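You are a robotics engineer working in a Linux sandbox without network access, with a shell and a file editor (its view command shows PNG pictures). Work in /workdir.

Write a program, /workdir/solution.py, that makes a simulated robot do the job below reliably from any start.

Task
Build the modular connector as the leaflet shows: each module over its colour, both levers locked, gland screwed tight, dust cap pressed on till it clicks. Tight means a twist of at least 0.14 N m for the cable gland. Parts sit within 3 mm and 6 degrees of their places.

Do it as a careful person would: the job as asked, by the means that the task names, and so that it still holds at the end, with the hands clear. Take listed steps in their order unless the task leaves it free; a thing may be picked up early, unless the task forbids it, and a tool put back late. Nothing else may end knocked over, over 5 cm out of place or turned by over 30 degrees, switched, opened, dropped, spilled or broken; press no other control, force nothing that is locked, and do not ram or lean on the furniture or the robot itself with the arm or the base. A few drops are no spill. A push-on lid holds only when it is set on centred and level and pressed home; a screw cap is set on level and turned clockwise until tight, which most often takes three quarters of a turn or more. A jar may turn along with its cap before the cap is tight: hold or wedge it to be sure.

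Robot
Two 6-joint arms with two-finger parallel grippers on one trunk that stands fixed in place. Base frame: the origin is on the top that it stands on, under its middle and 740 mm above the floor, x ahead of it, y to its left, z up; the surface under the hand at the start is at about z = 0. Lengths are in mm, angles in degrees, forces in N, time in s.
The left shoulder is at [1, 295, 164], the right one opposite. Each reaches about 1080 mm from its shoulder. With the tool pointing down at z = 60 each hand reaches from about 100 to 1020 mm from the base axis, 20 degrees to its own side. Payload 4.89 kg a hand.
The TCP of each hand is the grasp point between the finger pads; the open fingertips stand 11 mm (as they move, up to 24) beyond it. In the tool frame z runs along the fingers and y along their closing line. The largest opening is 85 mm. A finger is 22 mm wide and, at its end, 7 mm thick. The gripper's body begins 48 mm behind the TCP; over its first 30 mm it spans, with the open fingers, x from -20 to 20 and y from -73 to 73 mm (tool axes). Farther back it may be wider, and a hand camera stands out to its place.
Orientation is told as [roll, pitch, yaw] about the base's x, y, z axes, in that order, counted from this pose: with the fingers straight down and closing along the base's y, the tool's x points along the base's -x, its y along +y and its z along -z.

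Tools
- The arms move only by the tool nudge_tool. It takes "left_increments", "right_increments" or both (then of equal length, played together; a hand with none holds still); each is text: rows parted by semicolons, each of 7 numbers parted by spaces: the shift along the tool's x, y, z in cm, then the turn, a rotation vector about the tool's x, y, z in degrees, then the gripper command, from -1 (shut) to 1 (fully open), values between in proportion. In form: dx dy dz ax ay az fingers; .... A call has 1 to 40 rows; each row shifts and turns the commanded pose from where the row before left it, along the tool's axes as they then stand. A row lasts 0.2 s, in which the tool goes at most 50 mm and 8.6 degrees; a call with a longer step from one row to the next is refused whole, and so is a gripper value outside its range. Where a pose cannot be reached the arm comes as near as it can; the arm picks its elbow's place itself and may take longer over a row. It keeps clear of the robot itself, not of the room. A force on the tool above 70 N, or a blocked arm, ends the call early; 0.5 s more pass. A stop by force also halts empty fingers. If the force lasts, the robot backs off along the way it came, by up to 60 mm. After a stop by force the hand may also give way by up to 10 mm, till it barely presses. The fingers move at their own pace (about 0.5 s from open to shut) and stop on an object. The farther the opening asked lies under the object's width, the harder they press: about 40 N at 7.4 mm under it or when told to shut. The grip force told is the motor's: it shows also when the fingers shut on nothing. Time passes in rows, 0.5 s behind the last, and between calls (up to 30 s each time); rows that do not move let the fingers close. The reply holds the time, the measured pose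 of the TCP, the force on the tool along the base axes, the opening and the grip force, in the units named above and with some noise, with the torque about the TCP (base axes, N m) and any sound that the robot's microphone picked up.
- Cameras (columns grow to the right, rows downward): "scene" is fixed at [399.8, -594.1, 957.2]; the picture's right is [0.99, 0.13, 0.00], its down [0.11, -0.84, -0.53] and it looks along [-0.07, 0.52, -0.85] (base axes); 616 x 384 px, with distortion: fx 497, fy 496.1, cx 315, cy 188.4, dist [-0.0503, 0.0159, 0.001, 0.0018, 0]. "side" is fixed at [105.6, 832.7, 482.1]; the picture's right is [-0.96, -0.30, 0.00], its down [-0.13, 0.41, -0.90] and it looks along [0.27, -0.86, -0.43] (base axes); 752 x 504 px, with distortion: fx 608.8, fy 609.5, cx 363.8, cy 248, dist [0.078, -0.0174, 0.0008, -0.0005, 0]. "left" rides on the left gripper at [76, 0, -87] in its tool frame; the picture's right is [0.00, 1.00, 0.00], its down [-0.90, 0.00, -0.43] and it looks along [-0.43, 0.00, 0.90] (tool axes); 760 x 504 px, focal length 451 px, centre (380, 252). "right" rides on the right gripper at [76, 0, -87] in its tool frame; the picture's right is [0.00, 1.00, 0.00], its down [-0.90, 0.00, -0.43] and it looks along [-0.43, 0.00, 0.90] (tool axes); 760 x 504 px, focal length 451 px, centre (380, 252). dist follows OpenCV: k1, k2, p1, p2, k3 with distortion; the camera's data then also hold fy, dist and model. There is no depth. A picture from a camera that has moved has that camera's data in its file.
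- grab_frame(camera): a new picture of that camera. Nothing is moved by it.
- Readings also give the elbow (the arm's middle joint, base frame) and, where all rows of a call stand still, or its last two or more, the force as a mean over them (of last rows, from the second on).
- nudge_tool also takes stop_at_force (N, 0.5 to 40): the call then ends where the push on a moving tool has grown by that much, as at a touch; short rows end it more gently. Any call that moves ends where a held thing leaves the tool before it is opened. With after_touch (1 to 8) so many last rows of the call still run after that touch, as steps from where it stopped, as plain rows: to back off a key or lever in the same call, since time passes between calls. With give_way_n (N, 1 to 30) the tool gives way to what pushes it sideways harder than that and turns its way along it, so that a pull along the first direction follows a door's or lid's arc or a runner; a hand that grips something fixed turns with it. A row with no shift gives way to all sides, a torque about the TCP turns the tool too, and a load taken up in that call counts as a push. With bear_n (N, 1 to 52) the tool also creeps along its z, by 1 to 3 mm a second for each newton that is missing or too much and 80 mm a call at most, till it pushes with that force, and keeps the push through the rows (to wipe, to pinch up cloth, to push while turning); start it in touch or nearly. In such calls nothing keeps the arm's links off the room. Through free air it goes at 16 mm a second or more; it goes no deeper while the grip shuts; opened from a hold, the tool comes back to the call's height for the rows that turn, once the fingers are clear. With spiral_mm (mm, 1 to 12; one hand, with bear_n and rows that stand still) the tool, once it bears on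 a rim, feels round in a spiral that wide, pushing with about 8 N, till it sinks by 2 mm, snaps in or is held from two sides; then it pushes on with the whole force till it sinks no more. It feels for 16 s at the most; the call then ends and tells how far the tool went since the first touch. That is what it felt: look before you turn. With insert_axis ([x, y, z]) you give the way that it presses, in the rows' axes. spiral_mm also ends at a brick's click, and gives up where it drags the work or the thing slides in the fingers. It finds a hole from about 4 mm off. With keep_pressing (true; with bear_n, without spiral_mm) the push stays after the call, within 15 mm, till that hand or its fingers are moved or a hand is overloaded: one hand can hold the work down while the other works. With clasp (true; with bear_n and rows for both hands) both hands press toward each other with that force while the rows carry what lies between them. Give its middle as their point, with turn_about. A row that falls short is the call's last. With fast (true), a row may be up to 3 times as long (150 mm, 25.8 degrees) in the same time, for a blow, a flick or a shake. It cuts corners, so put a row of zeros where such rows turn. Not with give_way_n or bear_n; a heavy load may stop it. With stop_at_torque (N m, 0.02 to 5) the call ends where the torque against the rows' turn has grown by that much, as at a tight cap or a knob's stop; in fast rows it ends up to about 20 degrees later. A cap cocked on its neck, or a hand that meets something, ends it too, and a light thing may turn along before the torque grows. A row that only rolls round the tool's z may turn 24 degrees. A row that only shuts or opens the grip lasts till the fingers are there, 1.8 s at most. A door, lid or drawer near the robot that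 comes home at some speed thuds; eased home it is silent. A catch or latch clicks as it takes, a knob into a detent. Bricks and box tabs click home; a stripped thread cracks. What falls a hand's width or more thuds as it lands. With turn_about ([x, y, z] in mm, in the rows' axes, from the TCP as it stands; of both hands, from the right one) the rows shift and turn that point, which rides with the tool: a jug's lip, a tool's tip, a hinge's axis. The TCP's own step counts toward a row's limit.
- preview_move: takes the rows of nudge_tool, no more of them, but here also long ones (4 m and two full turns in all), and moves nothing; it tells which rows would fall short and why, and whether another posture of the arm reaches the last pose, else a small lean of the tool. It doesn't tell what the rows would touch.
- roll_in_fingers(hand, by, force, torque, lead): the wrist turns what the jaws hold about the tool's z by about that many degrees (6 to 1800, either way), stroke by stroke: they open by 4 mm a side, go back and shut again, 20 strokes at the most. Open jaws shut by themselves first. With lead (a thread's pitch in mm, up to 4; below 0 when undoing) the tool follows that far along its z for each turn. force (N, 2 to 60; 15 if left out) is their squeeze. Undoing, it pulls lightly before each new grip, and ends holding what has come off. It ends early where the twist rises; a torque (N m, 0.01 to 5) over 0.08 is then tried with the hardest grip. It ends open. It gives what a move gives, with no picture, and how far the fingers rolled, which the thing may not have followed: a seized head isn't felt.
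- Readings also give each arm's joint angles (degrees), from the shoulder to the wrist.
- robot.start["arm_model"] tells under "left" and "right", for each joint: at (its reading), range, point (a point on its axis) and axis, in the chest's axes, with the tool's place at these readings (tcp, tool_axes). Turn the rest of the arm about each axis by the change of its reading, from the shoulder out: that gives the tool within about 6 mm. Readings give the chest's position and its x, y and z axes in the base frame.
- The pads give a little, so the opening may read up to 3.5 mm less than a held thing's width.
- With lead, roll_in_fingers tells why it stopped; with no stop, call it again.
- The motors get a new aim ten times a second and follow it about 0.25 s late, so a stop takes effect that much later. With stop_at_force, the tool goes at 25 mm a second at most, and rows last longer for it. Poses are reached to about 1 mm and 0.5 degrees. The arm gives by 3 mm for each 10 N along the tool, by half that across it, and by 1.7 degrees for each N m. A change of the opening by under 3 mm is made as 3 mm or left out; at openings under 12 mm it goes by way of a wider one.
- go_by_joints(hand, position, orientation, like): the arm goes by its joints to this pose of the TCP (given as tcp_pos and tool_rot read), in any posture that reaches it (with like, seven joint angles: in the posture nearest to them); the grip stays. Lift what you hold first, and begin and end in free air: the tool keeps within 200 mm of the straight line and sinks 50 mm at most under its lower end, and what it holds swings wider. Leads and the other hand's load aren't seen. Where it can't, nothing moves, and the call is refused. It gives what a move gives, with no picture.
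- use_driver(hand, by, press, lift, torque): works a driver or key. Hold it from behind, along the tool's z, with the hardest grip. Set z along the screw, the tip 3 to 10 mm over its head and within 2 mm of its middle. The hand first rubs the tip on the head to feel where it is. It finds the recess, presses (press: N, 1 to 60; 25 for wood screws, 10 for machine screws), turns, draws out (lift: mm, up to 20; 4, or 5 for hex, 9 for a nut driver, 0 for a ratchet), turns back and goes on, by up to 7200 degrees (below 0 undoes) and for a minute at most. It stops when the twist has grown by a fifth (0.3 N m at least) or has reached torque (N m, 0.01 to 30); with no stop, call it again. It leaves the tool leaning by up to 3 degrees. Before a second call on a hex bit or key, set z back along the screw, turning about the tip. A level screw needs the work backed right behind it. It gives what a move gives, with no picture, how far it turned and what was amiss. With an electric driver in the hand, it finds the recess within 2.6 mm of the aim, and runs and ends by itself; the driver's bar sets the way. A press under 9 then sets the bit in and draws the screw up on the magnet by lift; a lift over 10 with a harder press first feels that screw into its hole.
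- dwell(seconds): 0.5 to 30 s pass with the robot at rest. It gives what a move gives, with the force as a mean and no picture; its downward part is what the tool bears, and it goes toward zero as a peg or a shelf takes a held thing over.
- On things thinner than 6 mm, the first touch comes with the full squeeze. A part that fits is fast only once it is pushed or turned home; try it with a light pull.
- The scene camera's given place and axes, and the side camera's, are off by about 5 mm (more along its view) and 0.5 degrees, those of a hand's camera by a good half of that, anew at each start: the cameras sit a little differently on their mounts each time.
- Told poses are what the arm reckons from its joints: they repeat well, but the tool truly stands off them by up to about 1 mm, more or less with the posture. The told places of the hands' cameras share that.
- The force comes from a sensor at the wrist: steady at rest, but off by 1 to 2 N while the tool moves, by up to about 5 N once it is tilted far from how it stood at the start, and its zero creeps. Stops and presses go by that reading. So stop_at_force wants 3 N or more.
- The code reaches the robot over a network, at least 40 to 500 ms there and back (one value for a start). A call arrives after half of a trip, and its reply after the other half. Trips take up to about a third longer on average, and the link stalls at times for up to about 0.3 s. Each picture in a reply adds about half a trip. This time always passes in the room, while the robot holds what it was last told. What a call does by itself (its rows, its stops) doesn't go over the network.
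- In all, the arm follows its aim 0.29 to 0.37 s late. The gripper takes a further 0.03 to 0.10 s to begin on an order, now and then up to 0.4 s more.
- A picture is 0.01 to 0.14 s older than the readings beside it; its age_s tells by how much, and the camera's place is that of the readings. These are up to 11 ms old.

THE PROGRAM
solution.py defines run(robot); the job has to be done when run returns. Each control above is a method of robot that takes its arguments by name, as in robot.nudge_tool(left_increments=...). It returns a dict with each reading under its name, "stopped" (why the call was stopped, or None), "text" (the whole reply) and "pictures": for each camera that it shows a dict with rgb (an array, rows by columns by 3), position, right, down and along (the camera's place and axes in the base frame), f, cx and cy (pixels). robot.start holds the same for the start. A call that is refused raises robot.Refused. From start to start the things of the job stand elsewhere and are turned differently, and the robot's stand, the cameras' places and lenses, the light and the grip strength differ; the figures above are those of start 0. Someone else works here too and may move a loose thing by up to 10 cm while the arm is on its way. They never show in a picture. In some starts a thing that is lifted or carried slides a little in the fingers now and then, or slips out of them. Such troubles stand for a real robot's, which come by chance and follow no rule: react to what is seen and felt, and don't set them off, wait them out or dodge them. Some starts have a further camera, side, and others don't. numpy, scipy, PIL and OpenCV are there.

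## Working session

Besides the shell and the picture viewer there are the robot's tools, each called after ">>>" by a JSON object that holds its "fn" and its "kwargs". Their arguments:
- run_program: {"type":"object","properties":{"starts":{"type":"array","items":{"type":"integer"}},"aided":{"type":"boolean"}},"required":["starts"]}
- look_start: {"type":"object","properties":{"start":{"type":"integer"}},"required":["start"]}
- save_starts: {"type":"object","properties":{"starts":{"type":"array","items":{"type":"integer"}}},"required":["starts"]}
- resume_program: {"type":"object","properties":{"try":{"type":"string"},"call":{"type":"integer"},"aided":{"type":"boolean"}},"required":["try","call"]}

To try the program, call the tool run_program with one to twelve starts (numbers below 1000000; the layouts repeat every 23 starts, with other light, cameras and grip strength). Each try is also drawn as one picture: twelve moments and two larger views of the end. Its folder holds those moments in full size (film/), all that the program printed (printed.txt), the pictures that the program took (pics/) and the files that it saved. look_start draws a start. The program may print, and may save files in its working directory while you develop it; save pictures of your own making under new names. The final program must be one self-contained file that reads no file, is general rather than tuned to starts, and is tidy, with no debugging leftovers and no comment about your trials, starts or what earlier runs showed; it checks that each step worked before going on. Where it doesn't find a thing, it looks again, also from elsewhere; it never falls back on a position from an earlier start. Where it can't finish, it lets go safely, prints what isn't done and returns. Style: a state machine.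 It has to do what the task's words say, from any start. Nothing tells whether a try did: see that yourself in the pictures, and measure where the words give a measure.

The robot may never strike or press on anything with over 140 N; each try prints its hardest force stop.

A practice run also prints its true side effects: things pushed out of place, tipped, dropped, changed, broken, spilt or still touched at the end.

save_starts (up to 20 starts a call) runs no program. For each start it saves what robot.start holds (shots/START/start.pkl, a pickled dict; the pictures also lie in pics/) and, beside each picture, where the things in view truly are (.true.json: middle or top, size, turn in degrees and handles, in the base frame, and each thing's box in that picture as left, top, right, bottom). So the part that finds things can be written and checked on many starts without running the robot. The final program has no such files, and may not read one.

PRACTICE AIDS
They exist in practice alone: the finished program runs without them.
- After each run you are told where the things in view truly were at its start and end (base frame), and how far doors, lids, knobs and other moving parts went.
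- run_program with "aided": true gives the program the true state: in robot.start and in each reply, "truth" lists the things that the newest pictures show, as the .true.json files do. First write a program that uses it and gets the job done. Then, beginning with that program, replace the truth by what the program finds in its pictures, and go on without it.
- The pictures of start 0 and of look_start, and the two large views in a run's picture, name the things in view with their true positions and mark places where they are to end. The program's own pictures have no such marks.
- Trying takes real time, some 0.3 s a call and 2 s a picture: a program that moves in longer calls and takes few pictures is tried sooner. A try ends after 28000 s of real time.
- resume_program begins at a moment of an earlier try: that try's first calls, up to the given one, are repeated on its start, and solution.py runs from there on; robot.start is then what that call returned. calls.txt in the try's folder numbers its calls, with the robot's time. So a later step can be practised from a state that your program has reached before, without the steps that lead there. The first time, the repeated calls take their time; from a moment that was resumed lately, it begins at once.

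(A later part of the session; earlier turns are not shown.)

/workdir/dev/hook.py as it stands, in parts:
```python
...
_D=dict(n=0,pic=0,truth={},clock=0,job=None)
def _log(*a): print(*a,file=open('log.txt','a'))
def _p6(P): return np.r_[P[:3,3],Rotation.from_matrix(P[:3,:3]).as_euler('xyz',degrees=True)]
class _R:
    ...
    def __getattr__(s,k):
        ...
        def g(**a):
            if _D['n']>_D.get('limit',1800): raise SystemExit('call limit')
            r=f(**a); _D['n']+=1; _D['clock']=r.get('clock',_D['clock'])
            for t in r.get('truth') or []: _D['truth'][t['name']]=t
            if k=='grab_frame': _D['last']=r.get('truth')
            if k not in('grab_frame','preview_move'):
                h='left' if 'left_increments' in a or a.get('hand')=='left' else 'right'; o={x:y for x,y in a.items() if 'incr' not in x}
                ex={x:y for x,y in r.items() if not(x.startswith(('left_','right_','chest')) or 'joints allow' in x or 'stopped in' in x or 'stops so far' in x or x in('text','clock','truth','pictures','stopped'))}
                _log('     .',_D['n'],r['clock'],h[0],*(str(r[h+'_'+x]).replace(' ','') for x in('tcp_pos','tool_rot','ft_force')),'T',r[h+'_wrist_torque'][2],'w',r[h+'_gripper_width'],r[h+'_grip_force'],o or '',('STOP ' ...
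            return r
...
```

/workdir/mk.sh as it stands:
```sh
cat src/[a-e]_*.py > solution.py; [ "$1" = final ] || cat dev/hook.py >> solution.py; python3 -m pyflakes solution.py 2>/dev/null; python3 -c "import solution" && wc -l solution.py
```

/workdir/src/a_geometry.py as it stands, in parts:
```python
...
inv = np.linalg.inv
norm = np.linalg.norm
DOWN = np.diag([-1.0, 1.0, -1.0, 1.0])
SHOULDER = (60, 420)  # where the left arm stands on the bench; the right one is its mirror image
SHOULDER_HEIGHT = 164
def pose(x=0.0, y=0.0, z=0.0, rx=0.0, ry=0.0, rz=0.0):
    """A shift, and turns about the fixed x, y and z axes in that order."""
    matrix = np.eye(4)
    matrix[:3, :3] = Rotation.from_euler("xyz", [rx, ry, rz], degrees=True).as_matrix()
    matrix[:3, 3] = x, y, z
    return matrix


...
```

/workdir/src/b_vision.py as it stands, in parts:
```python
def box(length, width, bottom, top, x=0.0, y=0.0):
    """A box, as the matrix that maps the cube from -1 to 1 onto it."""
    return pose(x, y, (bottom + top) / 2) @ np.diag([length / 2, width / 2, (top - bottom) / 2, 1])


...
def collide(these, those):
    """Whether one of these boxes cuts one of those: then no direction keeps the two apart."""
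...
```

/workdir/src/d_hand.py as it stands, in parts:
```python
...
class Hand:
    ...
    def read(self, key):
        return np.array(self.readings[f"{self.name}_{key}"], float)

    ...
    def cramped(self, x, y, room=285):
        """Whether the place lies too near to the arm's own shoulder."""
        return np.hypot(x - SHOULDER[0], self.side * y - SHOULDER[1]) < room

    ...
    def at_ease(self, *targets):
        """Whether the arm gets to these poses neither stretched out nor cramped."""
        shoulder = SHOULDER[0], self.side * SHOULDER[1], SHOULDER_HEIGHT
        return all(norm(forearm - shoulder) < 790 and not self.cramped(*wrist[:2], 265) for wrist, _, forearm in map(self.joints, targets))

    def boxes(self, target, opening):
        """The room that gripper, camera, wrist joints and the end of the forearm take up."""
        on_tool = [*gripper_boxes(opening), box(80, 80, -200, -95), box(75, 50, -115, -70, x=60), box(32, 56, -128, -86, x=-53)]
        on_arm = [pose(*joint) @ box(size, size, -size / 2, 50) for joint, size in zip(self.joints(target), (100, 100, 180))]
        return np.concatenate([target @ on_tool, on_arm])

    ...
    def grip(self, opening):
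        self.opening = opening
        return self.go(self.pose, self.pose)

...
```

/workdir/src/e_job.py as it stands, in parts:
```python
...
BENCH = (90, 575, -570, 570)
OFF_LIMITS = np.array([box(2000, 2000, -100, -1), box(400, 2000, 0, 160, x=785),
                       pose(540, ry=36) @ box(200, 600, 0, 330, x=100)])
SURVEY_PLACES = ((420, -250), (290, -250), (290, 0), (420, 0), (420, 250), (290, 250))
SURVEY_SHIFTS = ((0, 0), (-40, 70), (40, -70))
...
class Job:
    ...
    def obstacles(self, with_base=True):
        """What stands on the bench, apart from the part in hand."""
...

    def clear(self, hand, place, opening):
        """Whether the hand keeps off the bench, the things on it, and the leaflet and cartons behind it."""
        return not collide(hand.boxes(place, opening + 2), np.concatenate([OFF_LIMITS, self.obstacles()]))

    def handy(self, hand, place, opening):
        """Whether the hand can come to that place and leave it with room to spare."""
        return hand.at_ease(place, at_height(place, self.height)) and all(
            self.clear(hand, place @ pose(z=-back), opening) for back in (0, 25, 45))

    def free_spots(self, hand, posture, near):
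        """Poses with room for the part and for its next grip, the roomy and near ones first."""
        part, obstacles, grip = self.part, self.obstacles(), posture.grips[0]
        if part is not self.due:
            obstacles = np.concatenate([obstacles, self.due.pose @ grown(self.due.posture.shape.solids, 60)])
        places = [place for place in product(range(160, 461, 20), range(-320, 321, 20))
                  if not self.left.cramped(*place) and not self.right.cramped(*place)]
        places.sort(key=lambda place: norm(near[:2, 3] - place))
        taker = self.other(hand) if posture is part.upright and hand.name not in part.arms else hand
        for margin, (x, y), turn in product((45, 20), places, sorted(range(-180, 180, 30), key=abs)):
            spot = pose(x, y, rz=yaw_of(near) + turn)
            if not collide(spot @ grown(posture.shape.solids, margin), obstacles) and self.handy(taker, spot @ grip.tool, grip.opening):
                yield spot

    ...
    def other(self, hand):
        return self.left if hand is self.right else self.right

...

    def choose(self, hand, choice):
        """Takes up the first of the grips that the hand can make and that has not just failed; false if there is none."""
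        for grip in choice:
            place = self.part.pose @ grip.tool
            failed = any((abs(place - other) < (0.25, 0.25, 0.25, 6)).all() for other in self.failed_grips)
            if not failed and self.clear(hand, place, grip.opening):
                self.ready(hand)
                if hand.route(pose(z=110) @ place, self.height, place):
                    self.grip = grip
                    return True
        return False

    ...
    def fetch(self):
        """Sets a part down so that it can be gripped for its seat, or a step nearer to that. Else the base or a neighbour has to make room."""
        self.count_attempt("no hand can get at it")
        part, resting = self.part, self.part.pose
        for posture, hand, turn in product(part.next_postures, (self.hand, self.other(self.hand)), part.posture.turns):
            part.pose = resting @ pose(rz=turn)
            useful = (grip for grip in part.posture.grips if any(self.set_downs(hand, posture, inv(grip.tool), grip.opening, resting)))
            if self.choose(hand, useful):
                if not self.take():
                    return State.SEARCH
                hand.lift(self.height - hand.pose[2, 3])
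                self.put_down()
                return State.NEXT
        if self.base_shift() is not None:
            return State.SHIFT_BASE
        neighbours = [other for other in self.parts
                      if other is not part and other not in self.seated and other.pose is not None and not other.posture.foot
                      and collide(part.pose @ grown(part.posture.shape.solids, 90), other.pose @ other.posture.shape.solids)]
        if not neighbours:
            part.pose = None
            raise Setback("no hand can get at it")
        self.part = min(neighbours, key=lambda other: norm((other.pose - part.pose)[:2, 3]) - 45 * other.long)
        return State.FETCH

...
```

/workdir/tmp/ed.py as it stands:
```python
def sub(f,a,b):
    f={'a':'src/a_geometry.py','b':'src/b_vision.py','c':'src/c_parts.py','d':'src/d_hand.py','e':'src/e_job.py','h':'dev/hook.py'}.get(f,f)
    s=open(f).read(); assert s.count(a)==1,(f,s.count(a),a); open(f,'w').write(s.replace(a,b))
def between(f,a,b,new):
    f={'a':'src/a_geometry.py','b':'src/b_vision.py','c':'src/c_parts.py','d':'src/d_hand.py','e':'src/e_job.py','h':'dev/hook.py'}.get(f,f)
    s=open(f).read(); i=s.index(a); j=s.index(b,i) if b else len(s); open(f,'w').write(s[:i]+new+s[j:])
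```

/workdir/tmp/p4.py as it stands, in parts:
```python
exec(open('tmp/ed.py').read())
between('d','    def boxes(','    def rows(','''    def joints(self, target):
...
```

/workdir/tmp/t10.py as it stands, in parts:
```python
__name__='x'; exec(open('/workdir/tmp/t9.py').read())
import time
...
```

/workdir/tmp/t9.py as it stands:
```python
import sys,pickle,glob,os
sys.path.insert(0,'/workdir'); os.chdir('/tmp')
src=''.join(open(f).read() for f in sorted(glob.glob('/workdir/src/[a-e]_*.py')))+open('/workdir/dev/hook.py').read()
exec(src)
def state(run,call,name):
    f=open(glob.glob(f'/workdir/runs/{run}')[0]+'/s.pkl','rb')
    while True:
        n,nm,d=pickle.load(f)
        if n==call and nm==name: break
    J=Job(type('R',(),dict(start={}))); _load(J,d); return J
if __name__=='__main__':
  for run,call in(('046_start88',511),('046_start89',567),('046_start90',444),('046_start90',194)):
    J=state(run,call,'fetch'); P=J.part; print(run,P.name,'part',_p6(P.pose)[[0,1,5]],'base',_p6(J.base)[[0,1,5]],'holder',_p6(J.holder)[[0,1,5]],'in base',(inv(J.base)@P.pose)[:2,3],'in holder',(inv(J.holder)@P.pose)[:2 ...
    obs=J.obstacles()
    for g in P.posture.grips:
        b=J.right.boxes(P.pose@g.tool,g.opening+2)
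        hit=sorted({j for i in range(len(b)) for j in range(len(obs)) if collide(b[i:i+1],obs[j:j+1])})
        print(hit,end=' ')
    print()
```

```bash
cd /workdir; grep -n "STATE fetch\|SETBACK" runs/051_start103/log.txt | tail -22; grep -n "STATE fetch\|SETBACK" runs/051_start107/log.txt | tail -16
cat > tmp/t12.py <<'E'
__name__='x'; exec(open('/workdir/tmp/t9.py').read())
for run,call in (('051_start103',200),('051_start107',648)):
    J=state(run,call,'fetch'); P=J.part; print(run,P.name,P.postures.index(P.posture),_p6(P.pose)[[0,1,5]])
    for H in (J.left,J.right):
      for turn in P.posture.turns:
        for g in P.posture.grips:
            place=P.pose@pose(rz=turn)@g.tool
            b=H.boxes(place,g.opening+2)
            hit=[(i,j) for i in range(len(b)) for j in range(3) if collide(b[i:i+1],OFF_LIMITS[j:j+1])]
            print(H.name,turn,_p6(place@inv(DOWN)).round(),'hits',hit,'obst',collide(b,J.obstacles()),'ease',H.at_ease(place))
E
python3 tmp/t12.py
```

```text
71:SETBACK aim:module frame Setback('dropped on purpose')
121:SETBACK aim:module frame Setback('dropped on purpose')
191:STATE fetch:hood call 200 t 265.1
192:SETBACK fetch:hood Setback('no hand can get at it')
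222:STATE fetch:hood call 259 t 338.0
223:SETBACK fetch:hood Setback('no hand can get at it')
268:STATE fetch:hood call 343 t 428.1
269:SETBACK fetch:hood Setback('no hand can get at it')
299:STATE fetch:hood call 402 t 500.0
300:SETBACK fetch:hood Setback('no hand can get at it')
112:STATE fetch:module frame call 121 t 196.5
146:STATE fetch:module frame call 203 t 294.3
162:SETBACK fetch:module frame Setback('it slipped out of the fingers')
205:STATE fetch:module frame call 324 t 418.3
223:STATE fetch:module frame call 369 t 469.9
256:SETBACK aim:module frame Setback('dropped on purpose')
325:SETBACK aim:hood Setback('dropped on purpose')
353:STATE fetch:hood call 519 t 685.1
369:STATE fetch:hood call 553 t 736.0
404:SETBACK aim:hood Setback('dropped on purpose')
432:STATE fetch:hood call 648 t 873.8
433:SETBACK fetch:hood Setback('no hand can get at it')
477:STATE fetch:hood call 733 t 979.9
478:SETBACK fetch:hood Setback('no hand can get at it')
507:STATE fetch:hood call 793 t 1061.3
508:SETBACK fetch:hood Setback('no hand can get at it')
051_start103 hood 0 [ 529.7   267.72 -100.78]
left 0 [530. 268.  50.  -0.   0.  79.] hits [(0, 1), (1, 2), (2, 2), (3, 1), (3, 2)] obst False ease True
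left 0 [ 530.  268.   50.    0.   -0. -101.] hits [(0, 1), (4, 2), (5, 2), (6, 1), (6, 2)] obst False ease True
left 0 [531. 275.  53.  -0.  20.  79.] hits [(0, 1), (0, 2), (1, 2), (2, 2), (3, 1), (3, 2), (7, 1)] obst False ease True
left 0 [ 528.  261.   53.    0.   20. -101.] hits [(0, 1), (4, 2), (6, 1), (6, 2)] obst False ease True
left 0 [528. 261.  53.  -0. -20.  79.] hits [(0, 1), (1, 2), (3, 1), (3, 2)] obst False ease True
left 0 [ 531.  275.   53.    0.  -20. -101.] hits [(0, 1), (0, 2), (4, 2), (5, 2), (6, 1), (6, 2), (7, 1)] obst False ease True
left 0 [528. 256.  53.  -0. -35.  79.] hits [(0, 1), (1, 2), (3, 1), (3, 2)] obst False ease True
left 0 [ 532.  279.   53.    0.  -35. -101.] hits [(0, 1), (0, 2), (4, 2), (5, 1), (5, 2), (6, 1), (6, 2), (7, 1)] obst False ease True
right 0 [530. 268.  50.  -0.   0.  79.] hits [(0, 1), (1, 2), (2, 2), (3, 1), (3, 2)] obst False ease True
right 0 [ 530.  268.   50.    0.   -0. -101.] hits [(0, 1), (4, 2), (5, 2), (6, 1), (6, 2)] obst False ease True
right 0 [531. 275.  53.  -0.  20.  79.] hits [(0, 1), (0, 2), (1, 2), (2, 2), (3, 1), (3, 2), (7, 1)] obst False ease False
right 0 [ 528.  261.   53.    0.   20. -101.] hits [(0, 1), (4, 2), (6, 1), (6, 2)] obst False ease True
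right 0 [528. 261.  53.  -0. -20.  79.] hits [(0, 1), (1, 2), (3, 1), (3, 2)] obst False ease True
right 0 [ 531.  275.   53.    0.  -20. -101.] hits [(0, 1), (0, 2), (4, 2), (5, 2), (6, 1), (6, 2), (7, 1)] obst False ease False
right 0 [528. 256.  53.  -0. -35.  79.] hits [(0, 1), (1, 2), (3, 1), (3, 2), (12, 1)] obst False ease True
right 0 [ 532.  279.   53.    0.  -35. -101.] hits [(0, 1), (0, 2), (4, 2), (5, 1), (5, 2), (6, 1), (6, 2), (7, 1)] obst False ease False
051_start107 hood 2 [532.78 288.33 -76.43]
left 0 [534. 282.  53.  -0. -35. 104.] hits [(0, 1), (0, 2), (1, 2), (2, 1), (2, 2), (3, 1), (3, 2), (7, 1), (8, 1), (8, 2)] obst False ease True
left 0 [534. 285.  53.  -0. -25. 104.] hits [(0, 1), (0, 2), (1, 2), (2, 1), (2, 2), (3, 1), (3, 2), (7, 1), (8, 1)] obst False ease True
left 0 [535. 279.  52.  -0. -45. 104.] hits [(0, 1), (0, 2), (1, 2), (2, 1), (2, 2), (3, 1), (3, 2), (7, 1), (8, 1), (8, 2)] obst False ease True
left 0 [532. 293.  50.  -0.   0. 104.] hits [(0, 1), (1, 2), (2, 2), (3, 1), (3, 2)] obst False ease True
left 0 [532. 293.  50.   0.  -0. -76.] hits [(0, 1), (4, 2), (5, 2), (6, 1), (6, 2)] obst False ease True
left 0 [530. 300.  53.  -0.  20. 104.] hits [(0, 1), (1, 2), (3, 1)] obst False ease True
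left 0 [533. 286.  53.   0.  20. -76.] hits [(0, 1), (0, 2), (4, 2), (5, 1), (5, 2), (6, 1), (6, 2), (7, 1), (9, 1)] obst False ease True
left 180 [531. 295.  53.   0. -35. -76.] hits [(0, 1), (4, 2), (6, 1)] obst False ease True
left 180 [532. 292.  53.   0. -25. -76.] hits [(0, 1), (4, 2), (6, 1), (6, 2)] obst False ease True
left 180 [531. 297.  52.   0. -45. -76.] hits [(0, 1), (4, 2), (6, 1)] obst False ease True
left 180 [534. 283.  50.   0.  -0. -76.] hits [(0, 1), (0, 2), (4, 2), (5, 2), (6, 1), (6, 2)] obst False ease True
left 180 [534. 283.  50.  -0.   0. 104.] hits [(0, 1), (0, 2), (1, 2), (2, 2), (3, 1), (3, 2)] obst False ease True
left 180 [536. 277.  53.   0.  20. -76.] hits [(0, 1), (0, 2), (4, 2), (5, 1), (5, 2), (6, 1), (6, 2), (7, 1), (9, 1)] obst False ease True
left 180 [532. 290.  53.  -0.  20. 104.] hits [(0, 1), (1, 2), (3, 1), (3, 2)] obst False ease True
right 0 [534. 282.  53.  -0. -35. 104.] hits [(0, 1), (0, 2), (1, 2), (2, 1), (2, 2), (3, 1), (3, 2), (7, 1), (8, 1), (8, 2), (12, 1), (12, 2)] obst False ease True
right 0 [534. 285.  53.  -0. -25. 104.] hits [(0, 1), (0, 2), (1, 2), (2, 1), (2, 2), (3, 1), (3, 2), (7, 1), (8, 1)] obst False ease True
right 0 [535. 279.  52.  -0. -45. 104.] hits [(0, 1), (0, 2), (1, 2), (2, 1), (2, 2), (3, 1), (3, 2), (7, 1), (8, 1), (8, 2), (12, 1), (12, 2)] obst False ease True
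right 0 [532. 293.  50.  -0.   0. 104.] hits [(0, 1), (1, 2), (2, 2), (3, 1), (3, 2)] obst False ease True
right 0 [532. 293.  50.   0.  -0. -76.] hits [(0, 1), (4, 2), (5, 2), (6, 1), (6, 2)] obst False ease True
right 0 [530. 300.  53.  -0.  20. 104.] hits [(0, 1), (1, 2), (3, 1)] obst False ease False
right 0 [533. 286.  53.   0.  20. -76.] hits [(0, 1), (0, 2), (4, 2), (5, 1), (5, 2), (6, 1), (6, 2), (7, 1), (9, 1)] obst False ease True
right 180 [531. 295.  53.   0. -35. -76.] hits [(0, 1), (4, 2), (6, 1)] obst False ease False
right 180 [532. 292.  53.   0. -25. -76.] hits [(0, 1), (4, 2), (6, 1), (6, 2)] obst False ease False
right 180 [531. 297.  52.   0. -45. -76.] hits [(0, 1), (4, 2), (6, 1)] obst False ease False
right 180 [534. 283.  50.   0.  -0. -76.] hits [(0, 1), (0, 2), (4, 2), (5, 2), (6, 1), (6, 2)] obst False ease True
right 180 [534. 283.  50.  -0.   0. 104.] hits [(0, 1), (0, 2), (1, 2), (2, 2), (3, 1), (3, 2)] obst False ease True
right 180 [536. 277.  53.   0.  20. -76.] hits [(0, 1), (0, 2), (4, 2), (5, 1), (5, 2), (6, 1), (6, 2), (7, 1), (9, 1)] obst False ease True
right 180 [532. 290.  53.  -0.  20. 104.] hits [(0, 1), (1, 2), (3, 1), (3, 2)] obst False ease False
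```

```bash
cd /workdir; python3 - <<'E'
exec(open('tmp/ed.py').read())
sub('e','''OFF_LIMITS = np.array([box(2000, 2000, -100, -1), box(400, 2000, 0, 160, x=785),
                       pose(540, ry=36) @ box(200, 600, 0, 330, x=100)])
''','''# The bench's top, and the room behind it that is left to the cartons and to the leaning leaflet.
OFF_LIMITS = np.array([box(2000, 2000, -100, -1), box(400, 400, 0, 152, 792, -480), box(400, 400, 0, 152, 792, 505),
                       pose(565, ry=36) @ box(200, 460, 0, 330, x=100)])
BERTH = 45
''')
sub('e','''    def clear(self, hand, place, opening):
        """Whether the hand keeps off the bench, the things on it, and the leaflet and cartons behind it."""
        return not collide(hand.boxes(place, opening + 2), np.concatenate([OFF_LIMITS, self.obstacles()]))
''','''    def clear(self, hand, place, opening, berth=0):
        """Whether the hand keeps off the bench and the things on it, and gives that berth to what stands behind it."""
        return not collide(hand.boxes(place, opening + 2), np.concatenate([pose(-berth) @ OFF_LIMITS, self.obstacles()]))
''')
sub('e','''self.clear(hand, place @ pose(z=-back), opening) for back''','''self.clear(hand, place @ pose(z=-back), opening, BERTH) for back''')
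sub('e','''    def choose(self, hand, choice):''','''    def choose(self, hand, choice, berth=0):''')
sub('e','''if not failed and self.clear(hand, place, grip.opening):''','''if not failed and self.clear(hand, place, grip.opening, berth):''')
sub('e','''        for posture, hand, turn in product(part.next_postures, (self.hand, self.other(self.hand)), part.posture.turns):
''','''        hands = self.hand, self.other(self.hand)
        for berth, posture, hand, turn in product((BERTH, 0), part.next_postures, hands, part.posture.turns):
''')
sub('e','''if self.choose(hand, useful):''','''if self.choose(hand, useful, berth):''')
E
sed -i 's/range(3) if/range(4) if/' tmp/t12.py; python3 tmp/t12.py | grep -v '^right'
```

```text
051_start103 hood 0 [ 529.7   267.72 -100.78]
left 0 [530. 268.  50.  -0.   0.  79.] hits [] obst False ease True
left 0 [ 530.  268.   50.    0.   -0. -101.] hits [] obst False ease True
left 0 [531. 275.  53.  -0.  20.  79.] hits [(0, 2)] obst False ease True
left 0 [ 528.  261.   53.    0.   20. -101.] hits [] obst False ease True
left 0 [528. 261.  53.  -0. -20.  79.] hits [] obst False ease True
left 0 [ 531.  275.   53.    0.  -20. -101.] hits [(0, 2)] obst False ease True
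left 0 [528. 256.  53.  -0. -35.  79.] hits [] obst False ease True
left 0 [ 532.  279.   53.    0.  -35. -101.] hits [(0, 2), (6, 2), (7, 2)] obst False ease True
051_start107 hood 2 [532.78 288.33 -76.43]
left 0 [534. 282.  53.  -0. -35. 104.] hits [] obst False ease True
left 0 [534. 285.  53.  -0. -25. 104.] hits [(3, 2)] obst False ease True
left 0 [535. 279.  52.  -0. -45. 104.] hits [] obst False ease True
left 0 [532. 293.  50.  -0.   0. 104.] hits [(0, 2), (3, 2)] obst False ease True
left 0 [532. 293.  50.   0.  -0. -76.] hits [(0, 2), (6, 2)] obst False ease True
left 0 [530. 300.  53.  -0.  20. 104.] hits [(0, 2), (3, 2)] obst False ease True
left 0 [533. 286.  53.   0.  20. -76.] hits [(0, 2), (6, 2)] obst False ease True
left 180 [531. 295.  53.   0. -35. -76.] hits [(0, 2), (6, 2)] obst False ease True
left 180 [532. 292.  53.   0. -25. -76.] hits [(0, 2), (6, 2)] obst False ease True
left 180 [531. 297.  52.   0. -45. -76.] hits [(0, 2), (6, 2)] obst False ease True
left 180 [534. 283.  50.   0.  -0. -76.] hits [(0, 2), (6, 2)] obst False ease True
left 180 [534. 283.  50.  -0.   0. 104.] hits [(0, 2), (3, 2)] obst False ease True
left 180 [536. 277.  53.   0.  20. -76.] hits [] obst False ease True
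left 180 [532. 290.  53.  -0.  20. 104.] hits [(0, 2), (3, 2)] obst False ease True
```

```bash
cd /workdir; grep -n "stopped on its way" runs/051_start105/log.txt; n=$(grep -n "stopped on its way" runs/051_start105/log.txt | head -1 | cut -d: -f1); sed -n "$((n-22)),$((n+12))p" runs/051_start105/log.txt | cut -c1-260; echo; sed -n 105,165p runs/051_start107/log.txt | cut -c1-200
```

```text
260:SETBACK fetch:hood Setback('the right arm was stopped on its way')
   pic 54 call 251
    traces [(0.87, 2, [127.0, -18.0, -44.0]), (0.41, 2, [131.0, -22.0, -44.0]), (0.39, 1, [131.0, -15.0, 136.0])]
STATE fetch:hood call 251 t 377.6
     . 254 391.6 r [131.5,-23.3,173.0] [-0.2,-35.0,135.7] [0.8,-1.8,1.1] T -0.05 w 66.6 0.0   
     . 255 393.1 r [132.8,-21.8,88.7] [0.2,-35.0,135.5] [1.4,-2.1,0.9] T -0.03 w 66.6 0.0   
     . 256 394.4 r [132.2,-23.3,89.3] [-0.4,-35.1,135.6] [1.0,-1.9,0.7] T -0.04 w 66.6 0.1   
     . 257 396.8 r [132.4,-23.3,53.0] [-0.4,-35.2,135.6] [0.9,-2.1,1.0] T -0.06 w 66.6 0.1 {'stop_at_force': 8}  
     . 258 398.3 r [132.5,-23.5,53.1] [-0.4,-35.2,135.6] [0.5,-3.6,3.2] T -0.1 w 49.9 35.9   
     . 259 400.6 r [132.8,-23.9,219.6] [-0.3,-35.1,135.5] [0.8,-1.7,-3.3] T -0.05 w 49.9 35.3   
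     . 262 407.8 r [183.2,-12.6,128.1] [-0.1,54.9,15.3] [-0.8,-1.5,-2.3] T -0.08 w 49.9 35.8   
     . 263 412.3 r [183.5,-12.8,78.0] [-0.1,54.9,15.3] [-0.9,-1.1,-2.3] T -0.03 w 49.9 35.4 {'stop_at_force': 5} STOP stopped in row 18 (right hand): the force on the tool changed by as much as 
     . 264 413.8 r [184.4,-12.8,78.0] [-0.1,54.9,15.3] [-1.0,-1.2,1.0] T -0.03 w 63.7 0.1   
     . 265 415.3 r [219.1,-3.4,104.0] [-0.2,54.9,15.3] [-1.5,-1.4,0.6] T -0.03 w 63.7 0.1   
STATE next:hood call 265 t 415.3
STATE locate:hood call 265 t 415.3
STATE fetch:hood call 265 t 415.3
     . 272 421.1 r [138.6,-25.5,209.8] [0.4,-52.0,15.0] [0.0,-2.0,-1.0] T 0.17 w 68.5 0.1   
     . 273 422.9 r [137.5,-26.2,115.4] [-0.2,-51.9,15.8] [-0.1,-2.0,-0.5] T 0.18 w 68.5 0.0   
     . 274 425.3 r [137.6,-26.2,79.0] [-0.2,-52.0,15.7] [-0.2,-2.0,-0.5] T 0.17 w 68.5 0.0 {'stop_at_force': 8}  
     . 275 427.6 r [137.5,-26.3,79.2] [0.1,-52.0,15.5] [0.4,-2.3,-1.0] T 0.15 w 49.9 35.4   
     . 276 429.7 r [137.7,-26.5,219.9] [-0.1,-51.9,15.6] [-0.2,-1.9,-4.9] T 0.13 w 49.9 36.0   
     . 279 431.9 r [140.0,-25.4,220.1] [-0.2,-43.5,7.1] [-0.4,-1.4,-4.5] T 0.07 w 49.9 35.7   EXTRA {'right hand out of reach, approached as far as the arm can': "row 4 (row 4: the arm would meet the robot's body; short by 1.0 mm and 5.0 degrees)"}
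SETBACK fetch:hood Setback('the right arm was stopped on its way')
STATE recover:hood call 279 t 431.9
     . 280 433.0 r [139.0,-26.7,221.3] [-0.2,-43.5,7.2] [-0.3,-1.2,-4.6] T 0.05 w 49.9 35.7   EXTRA {'right hand out of reach, approached as far as the arm can': "row 1 (row 1: the arm would meet the robot's body; short by 9.0 mm and 0.0 degrees)"}
     . 281 434.1 r [139.0,-26.7,221.3] [-0.2,-43.5,7.2] [-0.4,-1.4,-4.6] T 0.07 w 49.9 35.6   
     . 288 441.5 r [159.6,-11.4,102.0] [-0.2,38.0,97.0] [-1.9,0.2,-3.5] T 0.19 w 49.9 35.4   
     . 289 445.9 r [160.0,-12.4,54.3] [-0.2,38.0,97.0] [-1.7,0.8,-3.3] T 0.15 w 49.9 35.6 {'stop_at_force': 5} STOP stopped in row 18 (right hand): the force on the tool changed by as much as 
     . 290 447.4 r [160.0,-12.4,54.3] [-0.2,38.0,97.0] [-1.7,0.7,-0.3] T 0.15 w 63.7 0.2   
     . 291 448.9 r [156.6,15.0,89.8] [-0.2,37.9,97.0] [-1.9,0.0,-0.7] T 0.18 w 63.7 0.0   
STATE find_base:hood call 291 t 448.9
     . 292 450.6 r [156.1,15.7,249.7] [-0.2,37.8,97.0] [-2.0,0.5,-0.9] T 0.16 w 63.7 0.0   
     . 295 455.4 r [419.5,-250.6,270.8] [-0.1,20.3,-0.2] [-0.5,-0.2,0.2] T 0.04 w 63.7 0.1   
   pic 55 call 296
     . 299 458.1 r [289.8,-250.0,269.2] [-0.1,19.8,-0.2] [0.4,-0.4,0.6] T 0.0 w 63.7 0.1   

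     . 115 179.4 r [253.7,264.7,220.6] [0.0,-34.9,20.6] [-0.2,-0.8,-2.0] T 0.01 w 25.9 35.0   
     . 118 188.9 r [287.9,244.4,124.2] [0.1,55.3,-129.4] [-0.4,-0.1,-1.2] T -0.04 w 25.9 34.9   
     . 119 193.5 r [288.1,244.5,74.8] [0.1,55.3,-129.5] [-0.8,0.1,0.5] T -0.09 w 25.9 35.1 {'stop_at_force': 5} STOP stopped in row 18 (right hand): the force on the tool changed by as much as 
     . 120 195.0 r [288.1,244.5,74.8] [0.0,55.3,-129.5] [-0.9,-0.6,0.7] T -0.05 w 39.6 0.0   
     . 121 196.5 r [263.9,215.5,100.1] [0.0,55.3,-129.5] [-0.6,-0.4,0.1] T -0.05 w 39.6 0.0   
STATE next:module frame call 121 t 196.5
STATE locate:module frame call 121 t 196.5
STATE fetch:module frame call 121 t 196.5
     . 135 208.3 r [350.8,-229.2,261.8] [0.2,0.2,20.2] [0.1,-0.2,0.3] T -0.01 w 39.6 0.1   
     . 136 211.4 l [350.2,230.8,260.5] [-0.1,-0.2,-20.2] [0.2,0.5,0.3] T 0.01 w 85.2 0.0   
     . 137 214.7 r [226.6,-105.1,619.3] [-0.5,0.1,40.0] [0.4,-0.6,-0.3] T 0.0 w 39.1 0.1   
     . 140 218.5 l [280.8,-21.8,135.2] [0.0,0.3,-90.1] [0.5,0.4,0.2] T 0.01 w 85.2 0.1   
   pic 26 call 141 truth [300.0, 259.0, 66.0] -129.0 tilt 90 in tool [280.5  18.7  70.7]
     . 144 221.6 l [341.4,-21.9,159.5] [-0.4,0.0,-90.1] [0.9,0.6,0.5] T 0.0 w 85.2 0.0   
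   pic 27 call 145 truth [300.0, 259.0, 66.0] -129.0 tilt 90 in tool [280.8 -41.2  93.8]
     . 148 226.3 l [280.7,-21.5,199.7] [-0.1,-0.4,-0.2] [0.8,0.6,0.5] T 0.02 w 85.2 0.1   
   pic 28 call 149 truth [300.0, 259.0, 66.0] -129.0 tilt 90 in tool [-17.4 280.8 133.3]
     . 152 229.0 l [280.5,-21.9,135.2] [0.2,0.2,-0.2] [0.3,-0.2,0.2] T 0.02 w 85.2 0.1   
   pic 29 call 153 truth [300.0, 259.0, 66.0] -129.0 tilt 90 in tool [-18.8 280.7  70.1]
     . 156 233.9 l [280.7,-21.7,135.1] [-0.2,0.2,89.7] [0.0,0.0,0.4] T 0.01 w 85.2 0.0   
   pic 30 call 157 truth [300.0, 259.0, 66.0] -129.0 tilt 90 in tool [-281.   -17.6   68.2]
     . 160 243.2 l [280.8,-21.5,135.0] [-0.2,-0.2,179.6] [0.4,-0.3,0.8] T 0.0 w 85.2 0.0   
   pic 31 call 161 truth [300.0, 259.0, 66.0] -129.0 tilt 90 in tool [  17.5 -280.4   69.9]
    calibrate 6 [ 0.4  -0.45  4.56  0.4   0.58 -0.31] [1.   0.86]
    calibrate 6 [ 0.4  -0.45  4.58  0.4   0.58 -0.31] [1.   0.86]
    calibrate 4 [ 0.98 -1.1   4.65  0.24  0.37  0.17] [1.   0.81]
     . 175 262.0 l [349.2,230.5,258.7] [-0.4,-0.2,-20.0] [0.0,0.2,0.2] T 0.01 w 85.2 0.1   
     . 176 265.1 r [349.9,-228.7,259.4] [0.0,-0.2,19.8] [0.0,-0.2,-0.2] T -0.02 w 39.1 0.0   
     . 177 268.2 l [227.2,105.2,619.2] [0.3,0.1,-39.7] [0.4,0.1,0.4] T 0.0 w 85.2 0.1   
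     . 192 275.8 r [298.3,260.1,258.8] [-0.2,0.3,-39.0] [0.4,-1.0,0.0] T -0.03 w 58.3 0.1   
     . 193 277.6 r [300.6,260.5,164.5] [0.0,-0.1,-39.5] [0.3,-0.7,0.1] T -0.02 w 58.3 0.2   
     . 194 278.9 r [300.1,259.6,163.7] [0.1,-0.1,-39.4] [0.4,-0.8,0.6] T -0.01 w 58.3 0.0   
     . 195 281.2 r [299.6,259.6,128.3] [0.0,-0.1,-39.4] [-0.1,-0.4,0.2] T -0.01 w 58.3 0.2 {'stop_at_force': 8}  
     . 196 282.7 r [299.6,259.6,128.6] [0.0,-0.1,-39.4] [-0.2,-0.7,0.4] T -0.02 w 40.8 34.2   
     . 197 284.4 r [299.8,259.4,219.9] [0.0,-0.1,-39.4] [0.5,-0.2,-2.0] T -0.03 w 40.8 34.9   
     . 200 286.4 r [299.5,260.8,178.5] [0.1,-0.1,-39.4] [0.1,-0.4,-0.9] T -0.01 w 40.8 35.1   
     . 201 291.1 r [299.8,260.6,128.2] [0.0,-0.1,-39.4] [0.3,-0.7,0.8] T -0.01 w 40.8 34.9 {'stop_at_force': 5} STOP stopped in row 18 (right hand): the force on the tool changed by as much as 
     . 202 292.6 r [299.8,260.6,128.2] [0.0,-0.1,-39.4] [0.2,-0.4,0.4] T 0.01 w 54.5 0.1   
     . 203 294.3 r [299.6,260.4,173.0] [0.1,-0.1,-39.4] [0.3,0.1,0.0] T -0.04 w 54.5 0.0   
STATE next:module frame call 203 t 294.3
STATE locate:module frame call 203 t 294.3
STATE fetch:module frame call 203 t 294.3
     . 217 301.7 r [349.2,-230.4,259.0] [0.0,0.2,19.9] [0.2,-0.4,0.0] T -0.02 w 54.5 0.0   
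     . 218 304.8 l [350.7,230.3,259.9] [0.1,0.0,-19.9] [0.0,0.2,0.3] T 0.02 w 85.2 0.2   
     . 219 307.9 r [225.9,-107.9,620.5] [-0.4,-0.4,39.9] [-0.1,-0.5,0.7] T -0.01 w 54.5 0.0   
     . 233 313.2 l [349.5,229.9,259.9] [0.2,-0.1,-19.9] [0.7,0.3,0.3] T 0.01 w 85.2 0.2   
     . 234 316.3 r [349.7,-229.1,259.5] [0.4,-0.1,20.0] [0.0,-0.5,0.4] T 0.0 w 54.5 0.0   
     . 235 319.4 l [227.7,107.8,620.5] [-0.1,0.1,-40.1] [0.7,0.6,-0.1] T 0.01 w 85.2 0.1   
     . 250 327.1 r [297.5,260.6,265.7] [-0.3,0.0,-39.4] [0.2,-0.9,1.1] T -0.02 w 58.3 0.1   
     . 251 328.8 r [301.2,259.2,163.6] [0.3,-0.1,-39.4] [0.1,-0.9,0.5] T -0.01 w 58.3 0.1   
     . 252 330.1 r [300.6,259.7,164.7] [-0.1,-0.1,-39.2] [0.0,-1.1,-0.2] T -0.02 w 58.3 0.0   
     . 253 331.4 r [299.7,260.4,163.8] [0.0,-0.2,-39.2] [0.5,-0.6,0.5] T 0.0 w 58.3 0.1   
     . 254 333.7 r [299.8,260.7,128.4] [0.0,-0.2,-39.1] [0.4,-0.1,0.8] T 0.0 w 58.3 0.0 {'stop_at_force': 8}  
     . 255 335.4 r [299.8,260.6,128.4] [0.0,-0.2,-39.1] [0.2,-0.4,0.8] T -0.01 w 40.8 35.0   
     . 256 337.2 r [299.8,260.3,220.0] [-0.1,-0.2,-39.1] [0.1,0.0,-1.0] T -0.04 w 40.8 34.7   
     . 259 339.2 r [300.1,260.2,178.2] [0.0,-0.2,-39.1] [0.1,-0.4,-0.9] T 0.0 w 40.8 34.7   
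     . 260 341.0 r [299.8,260.1,162.2] [-0.1,-0.2,-39.1] [0.3,-0.6,0.5] T 0.02 w 0.0 23.9 {'stop_at_force': 5} STOP stopped in row 6 (right hand): the held thing left the tool; the commanded  
SETBACK fetch:module frame Setback('it slipped out of the fingers')
STATE recover:module frame call 260 t 341.0
     . 261 342.5 r [299.8,260.1,162.1] [0.0,-0.2,-39.1] [-0.1,-0.8,0.2] T 0.01 w 12.0 0.0   
     . 262 343.8 r [299.5,260.1,192.2] [0.0,-0.2,-39.1] [0.2,-1.0,0.0] T -0.04 w 12.0 0.0   
```

View /workdir/start0/pics/000_side.png

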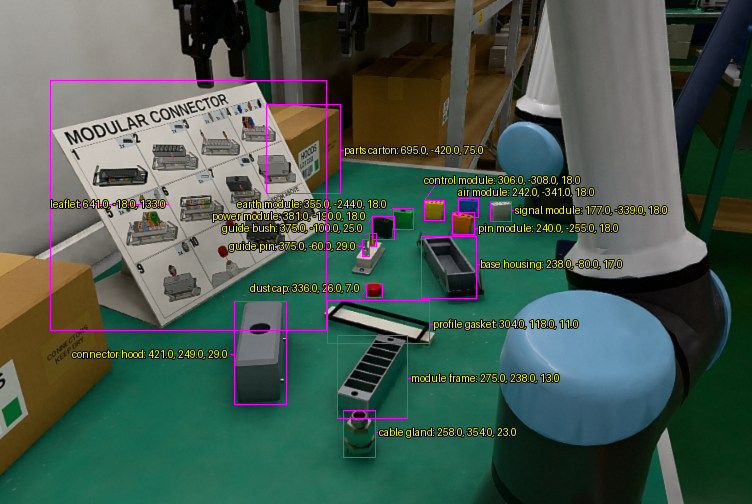

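```bash
cd /workdir; sed -n 170,195p runs/051_start107/calls.txt | cut -c1-200; grep -h "robot's body" runs/0[45]*/log.txt | cut -c1-100 | head -20
```

```text
170 255.3 s preview_move
171 255.6 s preview_move
172 255.9 s preview_move
173 256.1 s preview_move
174 256.5 s preview_move
175 262.0 s nudge_tool
176 265.1 s nudge_tool
177 268.2 s nudge_tool
178 268.5 s preview_move
179 268.8 s preview_move
180 269.1 s preview_move
181 269.3 s preview_move
182 269.6 s preview_move
183 269.9 s preview_move
184 270.2 s preview_move
185 270.4 s preview_move
186 270.7 s preview_move
187 271.0 s preview_move
188 271.3 s preview_move
189 271.6 s preview_move
190 271.9 s preview_move
191 272.1 s preview_move
192 275.8 s nudge_tool
193 277.6 s nudge_tool
194 278.9 s nudge_tool
195 281.2 s nudge_tool
     . 1109 1541.2 l [346.4,-251.4,52.4] [-0.4,58.2,-137.5] [0.1,2.3,-1.5] T -0.25 w 51.5 0.1   EXTR
     . 2728 3710.2 l [335.7,92.1,43.7] [0.1,59.9,94.6] [1.5,-0.7,-1.3] T -0.18 w 38.0 0.0   EXTRA {'
     . 211 317.0 r [163.9,8.0,164.3] [-39.5,-0.1,98.4] [0.2,-1.0,-4.6] T 0.04 w 49.9 35.8 {'stop_at_
     . 212 318.8 r [163.8,9.2,165.6] [-39.5,-0.1,98.4] [0.1,-1.4,-1.3] T 0.08 w 57.6 0.1   EXTRA {'r
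     . 214 321.4 r [163.8,9.2,165.5] [-39.5,-0.1,98.4] [0.1,-1.4,-1.4] T 0.06 w 69.4 0.1   EXTRA {'r
     . 279 431.9 r [140.0,-25.4,220.1] [-0.2,-43.5,7.1] [-0.4,-1.4,-4.5] T 0.07 w 49.9 35.7   EXTRA 
     . 280 433.0 r [139.0,-26.7,221.3] [-0.2,-43.5,7.2] [-0.3,-1.2,-4.6] T 0.05 w 49.9 35.7   EXTRA 
```

```bash
cd /workdir; python3 - <<'E'
exec(open('tmp/ed.py').read())
sub('e','''        places.sort(key=lambda place: norm(near[:2, 3] - place))
''','''        way = 60 if posture is part.posture else 0
        places.sort(key=lambda place: abs(norm(near[:2, 3] - place) - way))
''')
sub('d','''        """Whether the arm gets to these poses neither stretched out nor cramped."""
        shoulder = SHOULDER[0], self.side * SHOULDER[1], SHOULDER_HEIGHT
        return all(norm(forearm - shoulder) < 790 and not self.cramped(*wrist[:2], 265) for wrist, _, forearm in map(self.joints, targets))
''','''        """Whether the arm gets to these poses neither stretched out, nor cramped, nor against the trunk."""
        shoulder = SHOULDER[0], self.side * SHOULDER[1], SHOULDER_HEIGHT
        return all(norm(forearm - shoulder) < 790 and not self.cramped(*wrist[:2], 265) and wrist[0] > SHOULDER[0]
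                   for wrist, _, forearm in map(self.joints, targets))
''')
sub('h','''            if k=='grab_frame': _D['last']=r.get('truth')
''','''            if k=='grab_frame': _D['last']=r.get('truth')
            if k=='preview_move' and 'every row is in reach' not in r['text']: _log('     p',_D['n'],len(list(a.values())[0].split(';')),r['text'][:330].replace('\\n',' '))
''')
E
cat > tmp/x.py <<'E'
_D['limit']=192
E
cat tmp/res.py; python3 tmp/res.py 051_start107 'fetch:module frame' 1 tmp/x.py
```

```text
# usage: res.py RUN pattern [nth] [extra.py] : builds solution.py to resume RUN at the entry of a state
import sys,glob,pickle,base64,os,re
d=glob.glob(f'/workdir/runs/*{sys.argv[1]}*')[-1]; f=open(d+'/s.pkl','rb'); S=[]
try:
    while 1: S.append(pickle.load(f))
except EOFError: pass
S=[s for s in S if re.search(sys.argv[2],f"{s[1]}:{s[2]['part']}")]; s=S[int(sys.argv[3]) if len(sys.argv)>3 else 0]
os.system('cd /workdir; sh mk.sh >/dev/null')
open('/workdir/solution.py','a').write(f"_RESUME={base64.b64encode(pickle.dumps(s))!r}\n"+(open(sys.argv[4]).read() if len(sys.argv)>4 else ''))
print(d.split('/')[-1],'call',s[0],s[1],s[2]['part'])
051_start107 call 121 fetch module frame
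```

>>> {"fn": "resume_program", "kwargs": {"try": "051_start107", "call": 121}}

```text
start 107: the program crashed; ended at 275 s after 72 calls; force stops 0; side effects: none; picture: runs/052_start107/film.png
truly, at the start (base frame, mm): base housing middle [281.0, -22.0, 17.0], turned -90.0 degrees; module frame middle [316.0, 265.0, 13.0], turned -111.0 degrees; guide pin middle [375.0, -60.0, 29.0], turned -90.0 degrees; guide bush middle [375.0, -100.0, 25.0], turned -90.0 degrees; power module middle [467.0, -118.0, 18.0], turned -116.0 degrees; pin module middle [328.0, -163.0, 18.0], turned -79.0 degrees; air module middle [478.0, -193.0, 18.0], turned -74.0 degrees; signal module middle [345.0, -316.0, 18.0], turned -53.0 degrees; control module middle [349.0, -223.0, 18.0], turned -101.0 degrees; earth module middle [244.0, -165.0, 18.0], turned -113.0 degrees; profile gasket middle [224.0, 136.0, 11.0], turned 15.0 degrees; connector hood middle [450.0, 262.0, 29.0], turned -98.0 degrees; cable gland middle [323.0, 419.0, 23.0], turned -81.0 degrees; dust cap middle [372.0, 77.0, 7.0], turned -81.0 degrees; leaflet middle [652.0, 33.0, 133.0], turned -101.0 degrees; parts carton middle [695.0, -420.0, 75.0], turned -92.0 degrees
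truly, at the end (base frame, mm): base housing middle [281.0, -22.0, 17.0], turned -90.0 degrees; module frame middle [300.0, 259.0, 66.0], turned -129.0 degrees; guide pin middle [375.0, -60.0, 29.0], turned -90.0 degrees; guide bush middle [375.0, -100.0, 25.0], turned -90.0 degrees; power module middle [467.0, -118.0, 18.0], turned -116.0 degrees; pin module middle [328.0, -163.0, 18.0], turned -79.0 degrees; air module middle [478.0, -193.0, 18.0], turned -74.0 degrees; signal module middle [345.0, -316.0, 18.0], turned -53.0 degrees; control module middle [349.0, -223.0, 18.0], turned -101.0 degrees; earth module middle [244.0, -165.0, 18.0], turned -113.0 degrees; profile gasket middle [224.0, 136.0, 11.0], turned 15.0 degrees; connector hood middle [450.0, 262.0, 29.0], turned -98.0 degrees; cable gland middle [323.0, 419.0, 23.0], turned -81.0 degrees; dust cap middle [372.0, 77.0, 7.0], turned -81.0 degrees; gasket rest middle [224.0, 136.0, 4.0], turned 15.0 degrees; left locking lever middle [281.0, 63.0, 16.0], turned to -0.0 degrees (shut 0.0, open 52.0)
truly, parts that move: right locking lever turns from 0 (shut) to 52 (open) degrees: -0 at the start, -0 to -0 on the way, -0 at the end; left locking lever turns from 0 (shut) to 52 (open) degrees: -0 at the start, -0 to -0 on the way, -0 at the end
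call limit
```

```bash
cd /workdir; grep "^     p" runs/052_start107/log.txt | cut -c1-330 | head -16
```

```text
     p 122 13 right hand would fall short: row 12, 13 (row 12: the arm would meet the robot's body; short by 23.0 mm and 0.0 degrees; no clear posture reaches the last pose from here; it does with the tool turned by [9.0, 12.0, 0.0] degrees about the base axes)
     p 123 13 right hand would fall short: row 12, 13 (row 12: the arm would meet the robot's body; short by 23.0 mm and 0.0 degrees; no clear posture reaches the last pose from here; it does with the tool turned by [9.0, 12.0, 0.0] degrees about the base axes)
     p 124 13 right hand would fall short: row 12, 13 (row 12: the arm would meet the robot's body; short by 23.0 mm and 0.0 degrees; no clear posture reaches the last pose from here; it does with the tool turned by [9.0, 12.0, 0.0] degrees about the base axes)
     p 125 13 right hand would fall short: row 12, 13 (row 12: the arm would meet the robot's body; short by 23.0 mm and 0.0 degrees; no clear posture reaches the last pose from here; it does with the tool turned by [9.0, 12.0, 0.0] degrees about the base axes)
     p 126 13 right hand would fall short: row 13 (row 13: the arm would meet the other arm; short by 28.0 mm and 0.0 degrees; no clear posture reaches the last pose from here; it does with the tool turned by [2.0, 12.0, -8.0] degrees about the base axes)
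     p 127 13 right hand would fall short: row 13 (row 13: the arm would meet the other arm; short by 28.0 mm and 0.0 degrees; no clear posture reaches the last pose from here; it does with the tool turned by [2.0, 12.0, -8.0] degrees about the base axes)
     p 128 13 right hand would fall short: row 13 (row 13: the arm would meet the other arm; short by 28.0 mm and 0.0 degrees; no clear posture reaches the last pose from here; it does with the tool turned by [2.0, 12.0, -8.0] degrees about the base axes)
     p 129 13 right hand would fall short: row 13 (row 13: the arm would meet the other arm; short by 28.0 mm and 0.0 degrees; no clear posture reaches the last pose from here; it does with the tool turned by [2.0, 12.0, -8.0] degrees about the base axes)
     p 130 13 right hand would fall short: row 11, 12, 13 (row 11: the arm would meet the robot's body; short by 1.0 mm and 6.0 degrees; no clear posture reaches the last pose from here; it does with the tool turned by [19.0, 23.0, 0.0] degrees about the base axes)
     p 131 14 right hand would fall short: row 12, 13, 14 (row 12: the arm would meet the robot's body; short by 4.0 mm and 5.0 degrees; no clear posture reaches the last pose from here; it does with the tool turned by [19.0, 23.0, 0.0] degrees about the base axes)
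     p 132 14 right hand would fall short: row 12, 13, 14 (row 12: the arm would meet the robot's body; short by 4.0 mm and 5.0 degrees; no clear posture reaches the last pose from here; it does with the tool turned by [19.0, 23.0, 0.0] degrees about the base axes)
     p 133 14 right hand would fall short: row 12, 13, 14 (row 12: the arm would meet the robot's body; short by 4.0 mm and 5.0 degrees; no clear posture reaches the last pose from here; it does with the tool turned by [19.0, 23.0, 0.0] degrees about the base axes)
     p 162 9 left hand would fall short: row 6, 7, 8, 9 (row 6: the arm would meet the robot's body; short by 9.0 mm and 5.0 degrees; no clear posture reaches the last pose from here)
     p 163 9 left hand would fall short: row 7, 8, 9 (row 7: the arm would meet the robot's body; short by 46.0 mm and 21.0 degrees; no clear posture reaches the last pose from here)
     p 164 9 left hand would fall short: row 7, 8, 9 (row 7: the arm would meet the robot's body; short by 46.0 mm and 21.0 degrees; no clear posture reaches the last pose from here)
     p 165 9 left hand would fall short: row 7, 8, 9 (row 7: the arm would meet the robot's body; short by 46.0 mm and 21.0 degrees; no clear posture reaches the last pose from here)
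```

```bash
cd /workdir; python3 - <<'E'
exec(open('tmp/ed.py').read())
sub('e','''        way = 60 if posture is part.posture else 0
        places.sort(key=lambda place: abs(norm(near[:2, 3] - place) - way))
''','''        change = 60 if posture is part.posture else 0  # as it lies now it is of no use
        places.sort(key=lambda place: abs(norm(near[:2, 3] - place) - change))
        turns = sorted(range(-180, 180, 30), key=lambda turn: abs(abs(turn) - change))
''')
sub('e','''product((45, 20), places, sorted(range(-180, 180, 30), key=abs)):''','''product((45, 20), places, turns):''')
sub('d','''        """Whether the arm gets to these poses neither stretched out, nor cramped, nor against the trunk."""
        shoulder = SHOULDER[0], self.side * SHOULDER[1], SHOULDER_HEIGHT
        return all(norm(forearm - shoulder) < 790 and not self.cramped(*wrist[:2], 265) and wrist[0] > SHOULDER[0]
                   for wrist, _, forearm in map(self.joints, targets))
''','''        """Whether the arm gets to these poses neither stretched out nor cramped."""
        shoulder = SHOULDER[0], self.side * SHOULDER[1], SHOULDER_HEIGHT
        return all(norm(forearm - shoulder) < 790 and not self.cramped(*wrist[:2], 265)
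                   for wrist, _, forearm in map(self.joints, targets))
''')
E
sh mk.sh
```

```text
1751 solution.py
```

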